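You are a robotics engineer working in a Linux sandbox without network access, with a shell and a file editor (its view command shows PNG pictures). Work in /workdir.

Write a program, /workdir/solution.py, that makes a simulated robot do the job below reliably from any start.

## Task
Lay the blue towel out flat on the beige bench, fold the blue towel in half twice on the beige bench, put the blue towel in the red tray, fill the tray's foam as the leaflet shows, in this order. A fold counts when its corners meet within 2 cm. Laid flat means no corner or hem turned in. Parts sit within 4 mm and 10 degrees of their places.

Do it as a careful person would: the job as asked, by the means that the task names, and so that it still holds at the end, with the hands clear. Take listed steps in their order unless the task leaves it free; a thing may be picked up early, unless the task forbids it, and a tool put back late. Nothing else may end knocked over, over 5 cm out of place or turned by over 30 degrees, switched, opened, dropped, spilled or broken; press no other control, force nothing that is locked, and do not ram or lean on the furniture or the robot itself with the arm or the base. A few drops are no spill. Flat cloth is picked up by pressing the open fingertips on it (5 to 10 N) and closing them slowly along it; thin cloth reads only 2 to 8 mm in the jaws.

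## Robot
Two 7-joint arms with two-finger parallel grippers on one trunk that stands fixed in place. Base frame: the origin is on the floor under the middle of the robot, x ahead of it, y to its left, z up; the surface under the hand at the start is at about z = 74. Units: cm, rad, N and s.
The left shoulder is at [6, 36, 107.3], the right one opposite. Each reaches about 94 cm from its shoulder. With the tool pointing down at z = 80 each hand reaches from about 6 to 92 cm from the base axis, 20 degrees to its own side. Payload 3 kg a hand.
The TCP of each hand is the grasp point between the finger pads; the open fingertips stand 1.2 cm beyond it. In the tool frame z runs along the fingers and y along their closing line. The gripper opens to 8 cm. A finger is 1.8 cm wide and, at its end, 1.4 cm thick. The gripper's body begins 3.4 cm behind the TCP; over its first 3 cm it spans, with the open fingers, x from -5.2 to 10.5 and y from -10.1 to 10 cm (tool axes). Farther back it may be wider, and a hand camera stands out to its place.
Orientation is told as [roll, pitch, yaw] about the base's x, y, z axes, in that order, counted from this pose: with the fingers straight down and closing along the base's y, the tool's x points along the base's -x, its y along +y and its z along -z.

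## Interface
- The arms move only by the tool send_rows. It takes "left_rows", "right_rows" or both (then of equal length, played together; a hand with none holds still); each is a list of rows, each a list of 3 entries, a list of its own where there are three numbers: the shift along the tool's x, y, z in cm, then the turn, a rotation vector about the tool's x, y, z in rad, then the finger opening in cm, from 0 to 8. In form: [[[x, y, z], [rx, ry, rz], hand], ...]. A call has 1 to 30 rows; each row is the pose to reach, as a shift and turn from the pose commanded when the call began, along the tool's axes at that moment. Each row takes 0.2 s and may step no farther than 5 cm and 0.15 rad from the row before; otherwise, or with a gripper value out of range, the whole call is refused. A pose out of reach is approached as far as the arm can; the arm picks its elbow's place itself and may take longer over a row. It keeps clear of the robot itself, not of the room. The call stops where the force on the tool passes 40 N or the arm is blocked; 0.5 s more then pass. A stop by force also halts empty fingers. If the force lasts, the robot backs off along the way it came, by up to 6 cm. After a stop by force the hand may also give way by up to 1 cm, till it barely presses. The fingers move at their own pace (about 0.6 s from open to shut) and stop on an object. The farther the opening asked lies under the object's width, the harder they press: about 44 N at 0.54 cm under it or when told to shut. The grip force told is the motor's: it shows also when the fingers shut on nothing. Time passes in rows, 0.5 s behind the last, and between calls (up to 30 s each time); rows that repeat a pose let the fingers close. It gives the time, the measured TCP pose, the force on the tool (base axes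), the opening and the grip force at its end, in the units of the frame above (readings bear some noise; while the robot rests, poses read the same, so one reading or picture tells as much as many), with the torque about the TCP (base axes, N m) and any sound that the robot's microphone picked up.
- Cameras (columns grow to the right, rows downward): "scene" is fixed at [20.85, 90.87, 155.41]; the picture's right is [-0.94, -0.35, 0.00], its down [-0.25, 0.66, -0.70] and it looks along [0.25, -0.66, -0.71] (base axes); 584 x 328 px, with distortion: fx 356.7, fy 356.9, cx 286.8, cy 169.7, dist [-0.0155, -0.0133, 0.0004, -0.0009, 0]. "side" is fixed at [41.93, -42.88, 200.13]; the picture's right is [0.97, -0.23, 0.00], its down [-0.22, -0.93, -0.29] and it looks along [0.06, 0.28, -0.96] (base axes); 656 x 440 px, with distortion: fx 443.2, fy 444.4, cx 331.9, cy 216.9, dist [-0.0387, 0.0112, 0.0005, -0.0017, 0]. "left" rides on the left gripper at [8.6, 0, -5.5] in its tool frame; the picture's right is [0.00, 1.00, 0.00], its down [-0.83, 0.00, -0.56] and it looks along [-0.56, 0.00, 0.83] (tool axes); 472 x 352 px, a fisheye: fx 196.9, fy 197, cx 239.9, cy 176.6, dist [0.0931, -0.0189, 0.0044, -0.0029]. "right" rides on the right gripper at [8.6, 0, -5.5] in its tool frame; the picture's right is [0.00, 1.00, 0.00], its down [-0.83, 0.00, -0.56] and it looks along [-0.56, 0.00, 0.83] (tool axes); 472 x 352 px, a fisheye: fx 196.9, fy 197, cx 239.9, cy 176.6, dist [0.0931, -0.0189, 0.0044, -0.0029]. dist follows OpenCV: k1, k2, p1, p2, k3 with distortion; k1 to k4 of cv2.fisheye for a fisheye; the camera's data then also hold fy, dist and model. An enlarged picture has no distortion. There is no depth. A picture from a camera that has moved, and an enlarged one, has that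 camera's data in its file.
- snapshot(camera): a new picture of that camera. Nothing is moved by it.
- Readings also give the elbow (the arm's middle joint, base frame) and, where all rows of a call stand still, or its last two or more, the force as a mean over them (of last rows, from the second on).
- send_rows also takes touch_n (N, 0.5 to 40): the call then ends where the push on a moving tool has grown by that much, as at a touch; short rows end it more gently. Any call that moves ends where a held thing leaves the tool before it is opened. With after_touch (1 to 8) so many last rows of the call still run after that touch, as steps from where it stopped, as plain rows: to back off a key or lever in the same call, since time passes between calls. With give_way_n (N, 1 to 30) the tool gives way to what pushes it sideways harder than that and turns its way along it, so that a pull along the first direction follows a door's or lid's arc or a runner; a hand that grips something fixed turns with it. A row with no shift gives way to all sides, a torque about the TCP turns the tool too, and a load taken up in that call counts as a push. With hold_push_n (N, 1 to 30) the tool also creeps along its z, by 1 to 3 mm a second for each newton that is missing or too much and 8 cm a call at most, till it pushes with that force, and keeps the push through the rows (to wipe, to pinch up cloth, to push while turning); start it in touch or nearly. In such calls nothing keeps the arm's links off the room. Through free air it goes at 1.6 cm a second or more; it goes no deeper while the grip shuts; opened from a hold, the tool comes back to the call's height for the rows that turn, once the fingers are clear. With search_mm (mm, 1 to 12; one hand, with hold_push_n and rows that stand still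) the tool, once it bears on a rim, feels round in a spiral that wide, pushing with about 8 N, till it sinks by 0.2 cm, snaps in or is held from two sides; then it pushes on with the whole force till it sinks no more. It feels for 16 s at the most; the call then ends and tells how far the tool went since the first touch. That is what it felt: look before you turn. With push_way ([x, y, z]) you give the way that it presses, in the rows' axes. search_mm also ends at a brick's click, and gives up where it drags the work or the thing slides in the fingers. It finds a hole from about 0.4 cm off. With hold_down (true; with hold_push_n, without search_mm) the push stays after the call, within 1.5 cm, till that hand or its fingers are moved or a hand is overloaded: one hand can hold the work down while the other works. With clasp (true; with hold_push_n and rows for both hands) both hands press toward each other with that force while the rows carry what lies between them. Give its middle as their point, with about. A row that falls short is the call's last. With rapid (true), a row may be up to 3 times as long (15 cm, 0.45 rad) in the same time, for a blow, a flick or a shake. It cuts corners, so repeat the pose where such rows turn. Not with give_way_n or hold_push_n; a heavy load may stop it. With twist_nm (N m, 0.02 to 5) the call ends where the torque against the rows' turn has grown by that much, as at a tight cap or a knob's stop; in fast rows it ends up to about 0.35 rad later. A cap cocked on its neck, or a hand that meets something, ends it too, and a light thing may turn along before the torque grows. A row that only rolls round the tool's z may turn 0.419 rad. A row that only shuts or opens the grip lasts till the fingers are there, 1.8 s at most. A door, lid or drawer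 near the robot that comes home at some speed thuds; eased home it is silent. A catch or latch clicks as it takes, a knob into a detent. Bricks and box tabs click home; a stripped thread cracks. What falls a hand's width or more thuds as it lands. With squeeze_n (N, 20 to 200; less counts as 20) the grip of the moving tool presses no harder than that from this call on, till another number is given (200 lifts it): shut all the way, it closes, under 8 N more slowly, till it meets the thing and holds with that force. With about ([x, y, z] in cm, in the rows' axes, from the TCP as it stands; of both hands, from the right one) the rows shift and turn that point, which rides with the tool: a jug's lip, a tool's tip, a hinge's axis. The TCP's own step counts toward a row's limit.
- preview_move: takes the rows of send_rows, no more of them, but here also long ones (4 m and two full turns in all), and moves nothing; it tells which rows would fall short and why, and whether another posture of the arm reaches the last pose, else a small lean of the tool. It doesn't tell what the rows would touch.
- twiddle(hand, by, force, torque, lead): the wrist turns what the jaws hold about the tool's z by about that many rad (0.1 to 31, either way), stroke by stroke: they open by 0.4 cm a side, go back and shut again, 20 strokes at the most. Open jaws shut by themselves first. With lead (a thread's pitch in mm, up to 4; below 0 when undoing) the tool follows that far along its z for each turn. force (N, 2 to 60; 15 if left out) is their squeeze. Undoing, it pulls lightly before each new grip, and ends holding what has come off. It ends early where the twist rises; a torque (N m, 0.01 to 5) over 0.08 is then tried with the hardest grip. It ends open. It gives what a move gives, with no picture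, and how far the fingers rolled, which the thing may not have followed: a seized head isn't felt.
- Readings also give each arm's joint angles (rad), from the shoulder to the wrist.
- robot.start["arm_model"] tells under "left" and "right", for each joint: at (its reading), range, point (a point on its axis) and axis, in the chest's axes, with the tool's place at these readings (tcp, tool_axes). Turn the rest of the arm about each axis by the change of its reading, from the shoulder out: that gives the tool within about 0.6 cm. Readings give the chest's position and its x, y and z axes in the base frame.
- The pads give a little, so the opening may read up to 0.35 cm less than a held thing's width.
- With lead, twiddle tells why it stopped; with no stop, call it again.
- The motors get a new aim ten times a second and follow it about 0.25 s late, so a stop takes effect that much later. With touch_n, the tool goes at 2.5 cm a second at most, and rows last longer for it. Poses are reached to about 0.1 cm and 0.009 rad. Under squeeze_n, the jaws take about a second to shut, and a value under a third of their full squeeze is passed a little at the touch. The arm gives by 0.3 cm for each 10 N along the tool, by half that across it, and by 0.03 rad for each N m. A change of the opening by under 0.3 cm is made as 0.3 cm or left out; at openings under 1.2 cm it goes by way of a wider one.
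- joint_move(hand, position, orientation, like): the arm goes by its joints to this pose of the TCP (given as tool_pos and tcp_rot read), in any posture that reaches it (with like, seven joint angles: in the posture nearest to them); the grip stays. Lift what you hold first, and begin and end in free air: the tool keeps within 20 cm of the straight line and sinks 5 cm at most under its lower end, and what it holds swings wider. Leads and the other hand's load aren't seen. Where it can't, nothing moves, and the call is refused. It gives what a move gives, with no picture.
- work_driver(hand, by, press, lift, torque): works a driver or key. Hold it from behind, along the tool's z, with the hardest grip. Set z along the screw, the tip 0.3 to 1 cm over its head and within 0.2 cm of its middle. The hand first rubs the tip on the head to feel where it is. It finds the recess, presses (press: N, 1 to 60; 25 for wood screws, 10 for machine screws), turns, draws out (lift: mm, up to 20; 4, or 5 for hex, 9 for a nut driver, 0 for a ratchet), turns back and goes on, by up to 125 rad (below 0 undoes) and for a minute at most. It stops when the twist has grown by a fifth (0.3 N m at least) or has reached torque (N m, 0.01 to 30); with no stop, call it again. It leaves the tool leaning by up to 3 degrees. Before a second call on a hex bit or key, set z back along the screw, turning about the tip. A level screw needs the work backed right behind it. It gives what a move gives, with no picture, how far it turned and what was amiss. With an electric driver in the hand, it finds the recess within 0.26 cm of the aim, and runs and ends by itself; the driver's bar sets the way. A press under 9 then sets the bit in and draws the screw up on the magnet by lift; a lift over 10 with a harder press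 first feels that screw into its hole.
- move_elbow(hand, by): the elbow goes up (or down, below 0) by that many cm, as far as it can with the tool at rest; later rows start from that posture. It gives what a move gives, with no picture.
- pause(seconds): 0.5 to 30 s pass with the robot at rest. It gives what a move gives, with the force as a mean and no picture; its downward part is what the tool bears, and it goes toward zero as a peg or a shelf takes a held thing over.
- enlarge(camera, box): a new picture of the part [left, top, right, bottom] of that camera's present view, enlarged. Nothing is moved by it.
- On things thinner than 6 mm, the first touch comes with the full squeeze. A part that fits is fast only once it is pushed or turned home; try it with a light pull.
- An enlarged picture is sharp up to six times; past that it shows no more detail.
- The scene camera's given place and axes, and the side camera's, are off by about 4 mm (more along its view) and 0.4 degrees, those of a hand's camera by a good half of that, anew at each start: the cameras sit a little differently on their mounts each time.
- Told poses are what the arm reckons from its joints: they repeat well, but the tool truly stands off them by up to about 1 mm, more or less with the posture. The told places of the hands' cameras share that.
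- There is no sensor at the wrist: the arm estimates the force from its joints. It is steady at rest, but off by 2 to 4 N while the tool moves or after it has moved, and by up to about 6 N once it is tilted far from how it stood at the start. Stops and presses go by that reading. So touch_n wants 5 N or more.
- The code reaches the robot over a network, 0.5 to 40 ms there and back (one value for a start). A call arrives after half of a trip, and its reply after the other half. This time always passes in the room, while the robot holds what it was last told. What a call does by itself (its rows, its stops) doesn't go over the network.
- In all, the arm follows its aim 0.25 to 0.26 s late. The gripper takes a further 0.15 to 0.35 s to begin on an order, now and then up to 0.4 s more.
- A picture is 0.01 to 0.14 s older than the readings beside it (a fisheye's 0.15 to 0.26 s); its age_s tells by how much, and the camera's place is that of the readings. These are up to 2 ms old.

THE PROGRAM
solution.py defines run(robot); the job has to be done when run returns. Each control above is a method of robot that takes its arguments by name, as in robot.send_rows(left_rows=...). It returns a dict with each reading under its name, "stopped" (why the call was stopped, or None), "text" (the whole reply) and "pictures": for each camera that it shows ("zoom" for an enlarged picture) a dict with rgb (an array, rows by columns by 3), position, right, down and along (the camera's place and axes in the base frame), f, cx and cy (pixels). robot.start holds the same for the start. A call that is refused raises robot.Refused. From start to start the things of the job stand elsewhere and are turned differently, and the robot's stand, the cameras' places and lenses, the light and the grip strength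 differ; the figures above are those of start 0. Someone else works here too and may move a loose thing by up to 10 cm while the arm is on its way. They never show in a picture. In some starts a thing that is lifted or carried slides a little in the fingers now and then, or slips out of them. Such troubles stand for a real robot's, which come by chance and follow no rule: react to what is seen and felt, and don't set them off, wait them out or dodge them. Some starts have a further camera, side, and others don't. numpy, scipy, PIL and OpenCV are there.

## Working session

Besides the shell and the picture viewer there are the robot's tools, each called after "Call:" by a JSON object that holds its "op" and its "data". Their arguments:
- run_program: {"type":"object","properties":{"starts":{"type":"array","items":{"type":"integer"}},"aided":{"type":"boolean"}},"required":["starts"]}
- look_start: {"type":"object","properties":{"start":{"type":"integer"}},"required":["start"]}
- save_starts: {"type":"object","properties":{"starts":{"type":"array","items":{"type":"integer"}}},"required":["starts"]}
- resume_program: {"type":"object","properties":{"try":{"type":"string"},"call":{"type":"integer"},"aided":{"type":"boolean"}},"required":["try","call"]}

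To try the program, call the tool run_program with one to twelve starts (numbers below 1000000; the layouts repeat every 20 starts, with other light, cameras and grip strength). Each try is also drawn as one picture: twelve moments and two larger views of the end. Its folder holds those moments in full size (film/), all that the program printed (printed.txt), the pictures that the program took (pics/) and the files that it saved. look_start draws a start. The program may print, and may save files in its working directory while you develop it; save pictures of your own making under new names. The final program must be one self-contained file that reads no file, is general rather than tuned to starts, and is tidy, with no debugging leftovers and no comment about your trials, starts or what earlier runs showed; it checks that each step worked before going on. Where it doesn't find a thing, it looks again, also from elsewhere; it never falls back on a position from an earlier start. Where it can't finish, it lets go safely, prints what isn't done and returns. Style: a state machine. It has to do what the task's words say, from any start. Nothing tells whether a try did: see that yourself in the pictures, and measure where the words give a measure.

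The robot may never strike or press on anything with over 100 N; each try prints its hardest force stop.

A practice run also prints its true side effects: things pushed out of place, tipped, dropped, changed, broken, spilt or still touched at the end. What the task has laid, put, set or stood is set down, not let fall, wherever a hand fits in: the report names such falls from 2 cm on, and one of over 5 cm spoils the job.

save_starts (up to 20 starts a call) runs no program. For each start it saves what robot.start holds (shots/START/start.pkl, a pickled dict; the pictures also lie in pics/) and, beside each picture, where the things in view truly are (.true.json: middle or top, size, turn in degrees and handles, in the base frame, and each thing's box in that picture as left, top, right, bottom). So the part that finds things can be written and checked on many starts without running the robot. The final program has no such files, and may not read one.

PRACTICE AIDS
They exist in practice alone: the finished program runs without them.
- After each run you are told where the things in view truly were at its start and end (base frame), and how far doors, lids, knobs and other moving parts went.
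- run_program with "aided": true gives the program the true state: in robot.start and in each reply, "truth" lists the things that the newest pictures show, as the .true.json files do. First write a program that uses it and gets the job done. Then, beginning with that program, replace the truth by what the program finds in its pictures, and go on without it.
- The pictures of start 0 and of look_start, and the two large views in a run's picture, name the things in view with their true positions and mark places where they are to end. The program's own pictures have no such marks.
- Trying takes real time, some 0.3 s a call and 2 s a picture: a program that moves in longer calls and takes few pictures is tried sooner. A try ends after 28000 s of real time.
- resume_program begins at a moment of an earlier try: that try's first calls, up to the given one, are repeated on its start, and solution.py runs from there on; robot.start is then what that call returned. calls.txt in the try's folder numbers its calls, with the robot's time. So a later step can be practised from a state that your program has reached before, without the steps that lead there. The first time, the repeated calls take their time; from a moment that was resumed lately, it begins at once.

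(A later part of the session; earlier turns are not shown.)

View /workdir/tmp/a.png

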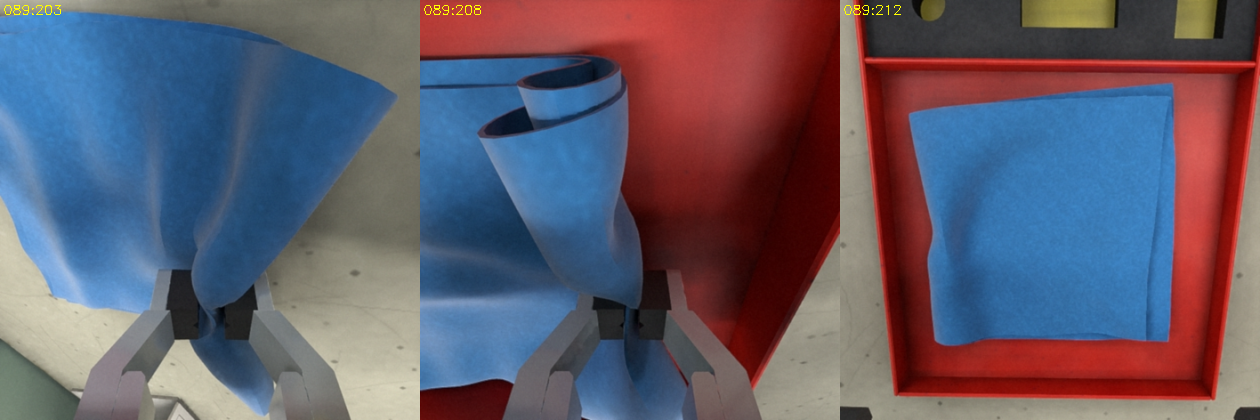

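```bash
cd /workdir; wc -l src/*.py; cat src/0_base.py src/1_see.py
```

```text
  168 src/0_base.py
  217 src/1_see.py
  171 src/2_rig.py
  437 src/3_parts.py
  529 src/4_towel.py
  230 src/5_job.py
 1752 total
"""Spreads and folds the blue towel, stows it in the red tray and fills the tray's foam."""
import re
from collections import Counter
from contextlib import suppress
from dataclasses import dataclass
from itertools import product
from typing import Callable, NamedTuple

import cv2
import numpy as np
from scipy.ndimage import gaussian_filter1d, map_coordinates
from scipy.optimize import least_squares, minimize
from scipy.spatial.transform import Rotation

HANDS = ("left", "right")
SIGN = {"left": 1.0, "right": -1.0}
SHOULDER = {"left": np.array([6.0, 36.0, 107.3]), "right": np.array([6.0, -36.0, 107.3])}
DOWN = np.diag([-1.0, 1.0, -1.0])
BENCH_Z, POCKET_Z, FOAM_Z = 74.0, 74.5, 76.26
TOWEL_SIDE = 33.3
V = dict() #DEV


class Setback(Exception):
    """A step did not come off; the state machine decides how to go on."""


def need(condition, complaint):
    if not condition:
        raise Setback(complaint)


# ---------------------------------------------------------------- geometry

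def vec(*values):
    return np.array(values, float)


AHEAD, LEFT = vec(1, 0), vec(0, 1)


def norm(v):
    return np.linalg.norm(v, axis=-1)


def unit(v):
    return np.asarray(v, float) / (norm(v)[..., None] + 1e-12)


def perp(v):
    return vec(-v[1], v[0])


def heading(v):
    return float(np.arctan2(v[1], v[0]))


def towards(angle):
    return vec(np.cos(angle), np.sin(angle))


def wrap(angle, period=2 * np.pi):
    return (angle + period / 2) % period - period / 2


def bearing(hand, xy):
    return heading(np.asarray(xy)[:2] - SHOULDER[hand][:2])


def grid(*ranges):
    return np.stack(np.meshgrid(*ranges, indexing="ij"), -1)


def posed(points, pose):
    """Points of a thing that stands at pose [x, y, z, yaw]."""
    c, s = towards(pose[3])
    return np.asarray(points) @ np.array([[c, s, 0], [-s, c, 0], [0, 0, 1]]) + pose[:3]


def box_distance(offsets, half):
    """Signed distance from a box about the origin."""
    out = np.abs(offsets) - half
    return norm(np.maximum(out, 0)) + np.minimum(out.max(-1), 0)


def frame(yaw, lean=(0.0, 0.0)):
    """Tool axes: fingers down, turned by yaw, then leant by a level rotation vector."""
    turn = Rotation.from_rotvec([lean[0], lean[1], 0]) * Rotation.from_rotvec([0, 0, yaw])
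    return turn.as_matrix() @ DOWN


def leaning(side, angle):
    """The lean that takes the gripper's body toward a side."""
    return perp(unit(side)) * angle


def way(xy=None, z=None, yaw=None, lean=None, grip=None):
    """A waypoint [x, y, z, yaw, lean x, lean y, opening]; what is left out stays as it is."""
    blank = (np.nan, np.nan)
    parts = (*(blank if xy is None else xy[:2]), z, yaw, *(blank if lean is None else lean), grip)
    return np.array([np.nan if v is None else v for v in parts], float)


def filled(waypoint, before):
    return np.where(np.isnan(waypoint), before, waypoint)


def turned(*profile):
    """Points on a body of revolution, from (height, radius) pairs."""
    return np.array([[*(r * towards(a)), z] for z, r in profile for a in np.arange(32) * np.pi / 16])


def boxed(*profile):
    """Points round a block, from (height, half length, half width)."""
    steps = np.linspace(-1, 1, 5 + int(1.5 * profile[0][1]))
    rim = [(i, j) for i in steps for j in steps if 1 in (abs(i), abs(j))]
    return np.array([[i * a, j * b, z] for z, a, b in profile for i, j in rim])


COMPASS = np.array([towards(a) for a in np.arange(24) * np.pi / 12]).T


# ---------------------------------------------------------------- the things of the job

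@dataclass(eq=False)
class Part:
    name: str
    colour: Callable        # which tints belong to its coloured portion
    marker: np.ndarray      # points on that portion
    body: np.ndarray        # points on all of it
    waist: float            # the height up to which its sides are straight
    pocket: tuple           # its place in the tray: x, y, yaw
    hole: tuple             # the pocket's radius, or its half length and half width
    period: float = 0.0     # the turn after which it looks the same; 0 if it is round

    def width(self, twist=0.0):
        return 2 * (self.body[:, :2] @ perp(towards(twist))).max()

    @property
    def height(self):
        return self.body[:, 2].max()

    @property
    def fallen(self):
        """Its points when it lies on its side with its top ahead."""
        return self.body[:, [2, 0, 1]] + vec(0, 0, self.width() / 2)


OIL = Part("oil bottle", lambda u, v, w: (u > 0.6) & (v > -0.15), turned((5.95, 0.74), (7.07, 0.74), (8.6, 0.1)),
           turned((0, 1.58), (2.5, 1.58), (5, 1.58), (7.1, 0.74), (8, 0.3), (8.6, 0.1)), 5.0, (-13.5, -7.5, 0), (1.67,))
TIN = Part("grease tin", lambda u, v, w: (u < -0.62) & (v < 0.05), turned((2.8, 2.4), (3.6, 2.4)),
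           turned((0, 2.35), (2.5, 2.4), (3.6, 2.4)), 3.6, (-13.0, 7.0, 0), (2.45,))
BITS = Part("bit case", lambda u, v, w: (u > 0.3) & (v < -0.25), boxed((2.42, 2.6, 1.0), (4.05, 2.6, 1.0), (4.2, 2.45, 0.85)),
            boxed((0, 2.65, 1.08), (2.5, 2.65, 1.08), (4.2, 2.65, 1.08)), 4.1, (-7.5, 0.53, np.pi / 2), (2.76, 1.19), np.pi)
LOCK = Part("threadlock bottle", lambda u, v, w: (u < -0.3) & (v > 0.42), turned((3.95, 1.15), (4.03, 1.15)),
            turned((0, 1.15), (2, 1.15), (4.3, 1.15), (4.9, 0.7), (6, 0.62), (7.1, 0.15)), 4.0, (-14.0, -0.37, 0), (1.22,))
COUPLING = Part("air coupling", lambda u, v, w: w < 0.72, turned((4.2, 0.6)),
                turned((0, 0.8), (2.1, 0.8), (2.3, 1.03), (4.2, 1.03)), 4.1, (-7.5, -7.5, 0), (0.93,))
PLUGS = Part("earplug case", lambda u, v, w: (u > 0) & (u < 0.5) & (v > 0.3), boxed((2.82, 1.19, 1.19), (3.85, 1.19, 1.19), (4, 1.04, 1.04)),
             boxed((0, 1.28, 1.28), (2.5, 1.28, 1.28), (4, 1.28, 1.28)), 3.9, (-7.2, 8.0, 0), (1.39, 1.39), np.pi / 2)
LEAFLET_ORDER = (OIL, TIN, BITS, LOCK, COUPLING, PLUGS)
TRAY = boxed((0, 17.1, 11.2), (3, 17.1, 11.2))
COMPARTMENT = vec(6.5, 0, 0.4)
LEAFLET = np.array([[10.2 * up, along, 28.7 * up] for up in np.linspace(0, 1, 20) for along in np.linspace(0, 42, 22)])


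def pocket_of(part, tray):
    return vec(*posed([*part.pocket[:2], POCKET_Z - BENCH_Z], tray), tray[3] + part.pocket[2])
# ---------------------------------------------------------------- seeing

def project(cam, points):
    """Pixels of base-frame points in a picture."""
    d = np.asarray(points, float) - cam["position"]
    x, y, z = d @ cam["right"], d @ cam["down"], d @ cam["along"]
    if cam.get("model") == "fisheye":
        r = np.hypot(x, y) + 1e-9
        t = np.arctan2(r, z)
        scale = t * np.polyval([*cam["dist"][3::-1], 1], t * t) / r
    else:
        scale = 1 / np.maximum(z, 1e-3)
    return np.stack([cam["f"] * x * scale + cam["cx"], cam.get("fy", cam["f"]) * y * scale + cam["cy"]], -1)


class TopView:
    """A picture redrawn as a map of a level plane: columns run along x, rows along y."""

    def __init__(self, cam, centre, half, z=BENCH_Z, res=0.1):
        half = np.broadcast_to(half, 2)
        self.eye, self.origin, self.z, self.res = vec(*cam["position"]), vec(*centre[:2]) - half, z, res
        self.xy = np.stack(np.meshgrid(*(o + np.arange(0, 2 * h, res) for o, h in zip(self.origin, half))), -1)
        uv = project(cam, np.dstack([self.xy, np.full(self.xy.shape[:2], z)])).astype(np.float32)
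        self.seen = ((uv > 0) & (uv < np.array(cam["rgb"].shape[1::-1]) - 1)).all(-1)
        smooth = cv2.GaussianBlur(cam["rgb"].astype(np.float32), (0, 0), 0.8)
        self.rgb = cv2.remap(smooth, uv[..., 0], uv[..., 1], cv2.INTER_LINEAR)

    def place(self, pixels):
        return self.origin + np.asarray(pixels, float) * self.res

    def cast(self, points):
        """Where points in space show on the map."""
        d = np.asarray(points, float) - self.eye
        return self.eye[:2] + d[..., :2] * (self.z - self.eye[2]) / np.minimum(d[..., 2:], -1.0)

    def sample(self, image, points):
        pixels = (self.cast(points) - self.origin) / self.res
        return map_coordinates(image, [pixels[..., 1], pixels[..., 0]], order=1, mode="nearest")

    def silhouette(self, points, margin=0.0):
        pixels = np.clip((self.cast(points) - self.origin) / self.res, -9999, 9999).astype(np.int32)
        mask, hull = np.zeros(self.seen.shape, np.uint8), cv2.convexHull(pixels)
        cv2.fillConvexPoly(mask, hull, 1)
        cv2.polylines(mask, [hull], True, 1, 1 + int(2 * margin / self.res))
        return mask > 0

    def tint(self, paper):
        """Redness and blueness beside the bench's own colour, and brightness beside the pixel's surroundings."""
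        c = self.rgb / paper + 0.08
        around = cv2.morphologyEx(c.max(-1), cv2.MORPH_CLOSE, np.ones((int(1.7 / self.res) | 1,) * 2))
        return np.log(c[..., 0] / c[..., 1]), np.log(c[..., 2] / c[..., 1]), c.max(-1) / around

    def patches(self, mask, least, speck=0.0, gap=0.0):
        """The rims of a mask's patches of at least that area, largest first."""
        mask = (mask & self.seen).astype(np.uint8)
        for operation, size in ((cv2.MORPH_OPEN, speck), (cv2.MORPH_CLOSE, gap)):
            kernel = cv2.getStructuringElement(cv2.MORPH_ELLIPSE, (int(size / self.res) | 1,) * 2)
            mask = cv2.morphologyEx(mask, operation, kernel)
        rims = sorted(cv2.findContours(mask, cv2.RETR_LIST, cv2.CHAIN_APPROX_NONE)[0], key=cv2.contourArea)
        return [self.place(rim[:, 0]) for rim in rims[::-1] if cv2.contourArea(rim) * self.res ** 2 > least]

    def match(self, rim, shape, z, yaws):
        """The pose at height z in which a shape best fills a rim, and the mean misfit."""
        reach = (rim @ COMPASS).max(0) + self.res / 2
        level = z + shape[:, 2].mean()
        scale = (self.eye[2] - level) / (self.eye[2] - self.z)
        guess = self.eye[:2] + (rim.mean(0) - self.eye[:2]) * scale

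        def misfit(p):
            return ((self.cast(posed(shape, vec(p[0], p[1], z, p[2]))) @ COMPASS).max(0) - reach) * scale

        yaw = min(yaws, key=lambda a: misfit([*guess, a]).std())
        fit = least_squares(lambda p: np.r_[misfit(p), 0.02 * (p[2] - yaw)], [*guess, yaw],
                            loss="soft_l1", f_scale=0.05, max_nfev=30)
        return vec(fit.x[0], fit.x[1], z, fit.x[2]), np.abs(fit.fun).mean()


def bench_colour(view):
    palest = view.rgb.min(-1)
    low, high = np.percentile(palest[view.seen], [60, 80])
    return np.median(view.rgb[view.seen & (palest >= low) & (palest <= high)], 0)


def is_towel(u, v, w):
    return (u < -0.25) & (v > 0.22)


def is_tray(u, v, w):
    return (u > 0.45) & (v > -0.3)


def is_brass(u, v, w):
    """Brass, or the glare on it."""
    return (u > -0.14) & (u < 0.3) & (v < 0.155) & ((v < -0.11) | (v > 0.045) | (u < -0.055)) & (w > 0.7)


def is_white(u, v, w):
    return np.hypot(u, v - 0.07) < 0.17


# a ring that tells a part from a speck on the bench or a shadow on the towel
PROOFS = {COUPLING: (turned((4.2, 0.85)), is_brass), LOCK: (turned((5.4, 0.45)), is_white)}


# the colour of a fallen part and the stretches of its length that have it
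PAINT = {part: (part.colour, [(part.marker[:, 2].min(), part.height)]) for part in (OIL, BITS, PLUGS)}
PAINT[LOCK] = LOCK.colour, [(0, 2.1), (4.05, 4.9)]
PAINT[COUPLING] = lambda u, v, w: (u > 0.04) & (u < 0.35) & (v < -0.15), [(0, 4.2)]


def rises(view, shade, lines, across):
    """How much a shade rises across each of the lines."""
    rise = view.sample(shade, lines + across) - view.sample(shade, lines - across)
    return 0.7 * np.median(rise, -1) + 0.3 * rise.mean(-1)


def find_edge(view, paper, farthest, depth, ys):
    """The x of the bench's front edge."""
    shade, xs = np.clip((view.rgb / paper).max(-1), 0.5, 1.0), farthest - np.arange(0, depth, 0.05)
    return xs[rises(view, shade, grid(xs, ys, [BENCH_Z])[:, :, 0], vec(0.2, 0, 0)).argmax()]


def find_bench(view, paper, tray):
    """The bench's front edge, its left end and the pose of the leaflet's lower right corner."""
    edge = find_edge(view, paper, tray[0] - 16, 15, tray[1] + np.arange(45, 75))
    shade, ys = np.clip((view.rgb / paper).max(-1), 0.57, 1.0), tray[1] + np.arange(60, 105, 0.1)
    lines = grid(edge + np.arange(2, 22), ys, [BENCH_Z])[:, :, 0].swapaxes(0, 1)
    end = ys[rises(view, shade, lines, vec(0, -0.4, 0)).argmax()]
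    v = view.tint(paper)[1]
    shade = np.clip(v, 0, 0.07) * (v < 0.2)
    feet = grid(edge + np.arange(20, 44, 0.2), [end - 25], [BENCH_Z], np.arange(-0.25, 0.25, 0.01)).reshape(-1, 4)
    line = np.outer(np.arange(-15, 10, 0.5), [0, 1, 0])
    foot = feet[rises(view, shade, np.array([posed(line, f) for f in feet]), vec(0.35, 0, 0)).argmax()]
    margin = posed(grid([0.6], np.arange(0, -36, -0.2), [0])[0, :, 0], foot)
    corner = margin[np.cumsum(view.sample(shade, margin) - 0.035).argmax()]
    return edge, end, vec(corner[0] - 0.6, corner[1], BENCH_Z, foot[3])


def find_parts(view, paper, hidden, floors):
    """Poses of the upright parts that a view shows; floors gives the height to look for each at."""
    tint, found, hidden = view.tint(paper), {}, hidden.copy()
    for part in sorted(floors, key=lambda p: (p is COUPLING, p is not OIL)):
        yaws = np.arange(0, part.period, 0.26) if part.period else [0.0]
        rims = view.patches(part.colour(*tint) & ~hidden, 0.6, speck=0.25, gap=0.1 if part is COUPLING else 0.4)
        fits = [view.match(rim, part.marker, floors[part], yaws) for rim in rims if np.ptp(rim, axis=0).max() < 12]
        if part in PROOFS:
            ring, colour = PROOFS[part]
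            shows = (colour(*tint) | ((view.rgb / paper).min(-1) > 1.2)).astype(np.float32)
            fits = [fit for fit in fits if view.sample(shows, posed(ring, fit[0])).mean() > 0.55]
        pose, misfit = min(fits, key=lambda fit: fit[1], default=(None, np.inf))
        if misfit < 0.1 + 0.004 * (view.eye[2] - BENCH_Z):
            found[part] = pose
            hidden |= view.silhouette(posed(part.body, pose), 0.3)
        globals().get('DBG', lambda *a: 0)(part, pose, misfit)
    return found


def fallen_pattern(part):
    """Points on a fallen part's painted stretches, on the rest of its upper side, and just round it."""
    heights, radius = np.unique(part.body[:, 2]), part.width() / 2
    along, across = grid(np.arange(0.15, part.height, 0.2), np.linspace(-0.85, 0.85, 5)).reshape(-1, 2).T
    half = np.interp(along, heights, [part.body[part.body[:, 2] == z, 0].max() for z in heights])
    top = np.c_[along, across * half, radius + (radius + 0 * half if part.period else half * np.sqrt(1 - across ** 2))]
    painted = np.any([(low < along) & (along < high) for low, high in PAINT[part][1]], 0)
    ends, sides = (along < 0.2) | (along == along.max()), np.abs(across) > 0.8
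    ring = np.r_[top[ends] + np.outer(np.sign(along[ends] - 1), [0.4, 0, 0]), top[sides] * [1, 1 / 0.85, 1] + np.outer(across[sides], [0, 0.25, 0])]
    return top[painted], top[~painted], ring


def find_fallen(view, paper, hidden, part):
    """The pose of the foot of a part that lies on its side, and how well it fits the view (1 at best)."""
    tint, (paint, rest, ring) = view.tint(paper), fallen_pattern(part)
    coloured = PAINT[part][0](*tint) & ~hidden
    plain = np.clip((np.abs(tint[1] + 0.02) - 0.035) / 0.04, 0, 1) * ~coloured
    colour, other = (cv2.GaussianBlur(shade.astype(np.float32), (0, 0), 0.12 / view.res) for shade in (coloured, plain))

    def misfit(p):
        def mean(shade, points):
            return view.sample(shade, posed(points, vec(p[0], p[1], BENCH_Z, p[2]))).mean()

        return mean(colour, ring) - mean(colour, paint) * (0.6 + 0.4 * mean(other, rest) - mean(colour, rest) if len(rest) else 1)

    guesses = []
    for rim in view.patches(coloured, 1.5, speck=0.25)[:3]:
        middle = view.eye[:2] + (rim.mean(0) - view.eye[:2]) * (view.eye[2] - BENCH_Z - part.width()) / (view.eye[2] - view.z)
        guesses += [vec(*(middle - towards(yaw) * np.mean(PAINT[part][1][0])), yaw) for yaw in np.arange(24) * np.pi / 12]
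    fits = [minimize(misfit, p, method="Nelder-Mead", options={"initial_simplex": p + np.diag([0, 0.3, 0.3, 0.1])[:, 1:], "maxfev": 90})
            for p in sorted(guesses, key=misfit)[:6]]
    best = min(fits, key=lambda fit: fit.fun, default=None)
    return (vec(best.x[0], best.x[1], BENCH_Z, wrap(best.x[2])), -best.fun) if best else (None, 0.0)


def pocket_distance(part, xy, tray):
    """Signed distance of level points from a pocket's wall."""
    pocket = pocket_of(part, tray)
    along = towards(pocket[3])
    offsets = (xy - pocket[:2]) @ np.array([along, perp(along)]).T
    return box_distance(offsets, part.hole) if part.period else norm(offsets) - part.hole[0]


def pocket_rays(view, tray, parts):
    """For each empty pocket in view, the sight lines that graze what shows of its yellow floor."""
    yellow = view.rgb[..., :2].min(-1) - view.rgb[..., 2]
    rays = {}
    for part in parts:
        near = (pocket_distance(part, view.xy, tray) < 0.8) & view.seen
        floor = yellow[near & (yellow > 12)]
        if floor.size * view.res ** 2 > 0.4:
            for rim in view.patches(near & (yellow > 0.45 * np.median(floor)), 0.3)[:1]:
                rays[part] = np.c_[rim, np.full(len(rim), view.z)][::2] - view.eye
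    return rays


def pocket_misfit(eye, rays, tray):
    """How far such sight lines miss their pocket's rim or the foot of its wall."""
    return np.concatenate([np.maximum(*(pocket_distance(part, (eye + r * (z - eye[2]) / r[:, 2:])[:, :2], tray)
                                        for z in (FOAM_Z, POCKET_Z))) for part, r in rays.items()])
```

```bash
cd /workdir; cat src/2_rig.py
```

```text
# ---------------------------------------------------------------- the arms

class Rig:
    """The two arms, moved through waypoints in the base frame."""

    def __init__(self, robot):
        self.robot = robot
        self.pos, self.axes, self.aim, self.width, self.force, self.joints = {}, {}, {}, {}, {}, {}
        self.mount, self.text = {}, ""
        self.read(robot.start)
        for h in HANDS:
            self.aim[h] = self.measured(h, min(8.0, self.width[h]))
            cam, back = dict(robot.start["pictures"][h]), self.axes[h].T
            cam["position"] = back @ (cam["position"] - self.pos[h])
            cam.update({k: back @ cam[k] for k in ("right", "down", "along")})
            self.mount[h] = cam
        self.trim = {h: np.zeros(6) for h in HANDS}

    def read(self, reply):
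        self.text = reply.get("text", "")
        for h in HANDS:
            self.pos[h] = vec(*reply[h + "_tool_pos"])
            self.axes[h] = Rotation.from_euler("xyz", reply[h + "_tcp_rot"]).as_matrix() @ DOWN
            self.width[h] = reply[h + "_gripper_width"]
            self.force[h] = vec(*reply.get(h + "_mean force", reply[h + "_ft_force"]))
            self.joints[h] = vec(*reply[h + "_joint angles"])

    def measured(self, hand, grip, about=None):
        """Where a hand is, as a waypoint; of the yaws that fit, the one nearest to about or to the wrist's turn."""
        along = self.axes[hand][:, 2]
        lean = unit(vec(along[1], -along[0])) * np.arccos(np.clip(-along[2], -1, 1))
        yaw = heading((frame(0, lean) @ DOWN).T @ self.axes[hand] @ DOWN[:, 0])
        if about is None:
            about = bearing(hand, self.pos[hand]) + SIGN[hand] * self.joints[hand][6]
        return vec(*self.pos[hand], about + wrap(yaw - about), *lean, grip)

    def rows(self, paths, step, turn):
        """Poses in small steps through each hand's waypoints, the hands keeping time."""
        paths = {h: list(np.atleast_2d(w)) for h, w in paths.items()}
        rows = {h: [self.aim[h]] for h in paths}
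        for i in range(max(map(len, paths.values()))):
            goals = {h: filled(w[min(i, len(w) - 1)], rows[h][-1]) for h, w in paths.items()}
            count = max(max(norm(d[:3]) / step, np.hypot(d[3], norm(d[4:6])) / turn + 0.05)
                        for d in (goals[h] - rows[h][-1] for h in paths))
            for h in paths:
                line = np.linspace(rows[h][-1], goals[h], int(np.ceil(count)) + 1)[1:]
                line[:, 6] = goals[h][6]
                rows[h].extend(line)
        return {h: poses[1:] for h, poses in rows.items()}

    def feasible(self, **paths):
        """Whether the arms could run through waypoints without falling short."""
        rows = {h + "_rows": self.relative(h, poses) for h, poses in self.rows(paths, 10, 0.5).items()}
        self.preview = self.robot.preview_move(**rows)["text"]
        return "fall short" not in self.preview

    def attempt(self, step=4.5, turn=0.145, hold=0, options=None, **paths):
        """Runs the hands through their waypoints, together; tells whether they got to the last."""
        rows = {h: poses + poses[-1:] * hold for h, poses in self.rows(paths, step, turn).items()}
        return all(self.send({h: rows[h][first:first + 30] for h in paths}, options or {})
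                   for first in range(0, len(next(iter(rows.values()))), 30))

    def move(self, **arguments):
        need(self.attempt(**arguments), "a move was cut short")

    def rub(self, step=4.5, hold=0, options=None, **paths):
        """Runs a short, light move in touch with the bench, going on from where a passing jolt stopped it."""
        rows = {h: poses + poses[-1:] * hold for h, poses in self.rows(paths, step, 0.145).items()}
        for _ in range(8):
            if self.attempt(options=options, **rows):
                return
            stop = re.search(r"stopped in row (\d+)", self.text)
            if not stop or max(norm(self.force[h]) for h in rows) > 25:
                return
            rows = {h: poses[min(int(stop[1]), len(poses)) - 1:] for h, poses in rows.items()}

    def send(self, poses, options):
        reply = self.robot.send_rows(**{h + "_rows": self.relative(h, p) for h, p in poses.items()}, **options)
        self.read(reply)
        cut = reply["stopped"] or "approached as far" in reply["text"]
        for h, p in poses.items():
            self.aim[h] = self.measured(h, p[-1][6]) if cut or "hold_push_n" in options else p[-1]
        return not cut

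    def relative(self, hand, poses):
        aim = self.aim[hand]
        back = frame(aim[3], aim[4:6]).T
        return [[(back @ (p[:3] - aim[:3])).tolist(),
                 Rotation.from_matrix(back @ frame(p[3], p[4:6])).as_rotvec().tolist(), float(p[6])] for p in poses]

    def fingers(self, options=None, **openings):
        """Rows that only work the grippers."""
        return self.attempt(options=options, **{h: [way(grip=g) for g in np.atleast_1d(gs)] for h, gs in openings.items()})

    def posture(self, hand, goal, like):
        """Takes a hand to a waypoint with its joints near the given ones."""
        angles = Rotation.from_matrix(frame(goal[3], goal[4:6]) @ DOWN).as_euler("xyz")
        self.read(self.robot.joint_move(hand=hand, position=goal[:3].tolist(), orientation=angles.tolist(), like=list(like)))
        self.aim[hand] = self.measured(hand, self.aim[hand][6], goal[3])

    def trimmed(self, hand, cam, trim):
        """A hand's picture with its camera's place corrected by a shift and a turn in the tool's axes."""
        axes = self.axes[hand]
        turn = Rotation.from_rotvec(axes @ trim[3:]).as_matrix()
        return dict(cam, position=cam["position"] + axes @ trim[:3], **{k: turn @ cam[k] for k in ("right", "down", "along")})

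    def shoot(self, hand, centre, half, z=BENCH_Z):
        """An enlarged picture of a patch of a level plane, from a hand's camera."""
        hx, hy = np.broadcast_to(half, 2)
        patch = grid(centre[0] + vec(-hx, 0, hx), centre[1] + vec(-hy, 0, hy), [z]).reshape(-1, 3)
        uv = project(self.mount[hand], (patch - self.pos[hand]) @ self.axes[hand])
        size = np.array(self.mount[hand]["rgb"].shape[1::-1])
        low = np.clip(uv.min(0), 0, size - 20)
        high = np.clip(uv.max(0), low + 20, size)
        cam = self.robot.enlarge(camera=hand, box=[int(v) for v in (*low, *high)])["pictures"]["zoom"]
        return self.trimmed(hand, cam, self.trim[hand])

    def look(self, hand, centre, half, z=BENCH_Z, res=0.1):
        return TopView(self.shoot(hand, centre, half, z), centre, np.add(half, 2), z, res)

    def overhead(self, hand, xy, height, pitch=0.3):
        """The waypoint that puts a hand's camera over xy, or as near to that as it reaches."""
        p = vec(xy[0], xy[1], height) - frame(0, (0, pitch)) @ self.mount[hand]["position"]
        pose = way(p, p[2], 0, (0, pitch), 8)
        while norm(stretch_of(hand, pose)) > 70:
            pose[:2] += unit(SHOULDER[hand][:2] - pose[:2])
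            pose[5] = max(pose[5] - 0.03, 0)
        return pose


def room(pose, obstacles):
    """The least distance between the gripper, at a waypoint, and some points."""
    q, gap = (obstacles - pose[:3]) @ frame(pose[3], pose[4:6]), pose[6] / 2
    boxes = (((0, 0, -13.4), (3.8, 10.1, 10)), ((2.65, 0, -13.4), (7.85, 5.5, 10)),
             ((0, 0, -2.1), (1.1, gap + 2.6, 1.3)), ((0, 0, 0.2), (0.9, gap + 1.5, 1.0)))
    return min(box_distance(q - middle, half).min(initial=20) for middle, half in boxes)


def shell(pose):
    """Points on the gripper's body at a waypoint."""
    housing, camera = (grid(xs, np.linspace(-y, y, 7), [-3.4, -8, -13]).reshape(-1, 3) for xs, y in (([-3.8, 0, 3.8], 10), ([-5.2, 7, 10.5], 5.5)))
    return np.vstack([housing, camera]) @ frame(pose[3], pose[4:6]).T + pose[:3]


def stretch_of(hand, pose):
    """From an arm's shoulder to its wrist, at a waypoint."""
    along, back = frame(pose[3], pose[4:6])[:, 2], SHOULDER[hand] - pose[:3]
    return 8.8 * unit(back - along * (back @ along)) - 21.1 * along - back


def in_reach(hand, pose, least=24, homeward=None):
    """A waypoint, leant as much as it takes for the arm to be neither at full stretch nor folded up."""
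    pose, homeward = pose.copy(), SHOULDER[hand][:2] - pose[:2] if homeward is None else homeward
    for _ in range(20):
        span = norm(stretch_of(hand, pose))
        if least < span < 71.3:
            break
        pose[4:6] += leaning(homeward, 0.04 if span > 50 else -0.04)
    return pose


def strain(hand, pose):
    """A penalty for a waypoint near the limits of an arm with its elbow up."""
    stretch, level = stretch_of(hand, pose), pose[3] - bearing(hand, pose)
    span, length = norm(stretch[:2]), norm(stretch)
    dip = 0.21 + np.arccos(min((length ** 2 + 475) / (78.6 * length), 1)) - np.arctan2(stretch[2], span)
    forearm = vec(*unit(stretch[:2]) * np.cos(dip), -np.sin(dip)) @ frame(pose[3], pose[4:6])
    roll = wrap(np.arctan2(-forearm[1], -forearm[0]) - level)
    turn, bend = SIGN[hand] * (level + wrap(roll, np.pi)), np.arccos(forearm[2]) * np.cos(roll)
    return (0.05 * abs(turn) + 20 * max(0, turn - 1.7, -3.3 - turn) + 12 * max(0, 0.15 - bend)
            + 0.3 * max(0, 24 - span) + 2 * max(0, length - 68))
```

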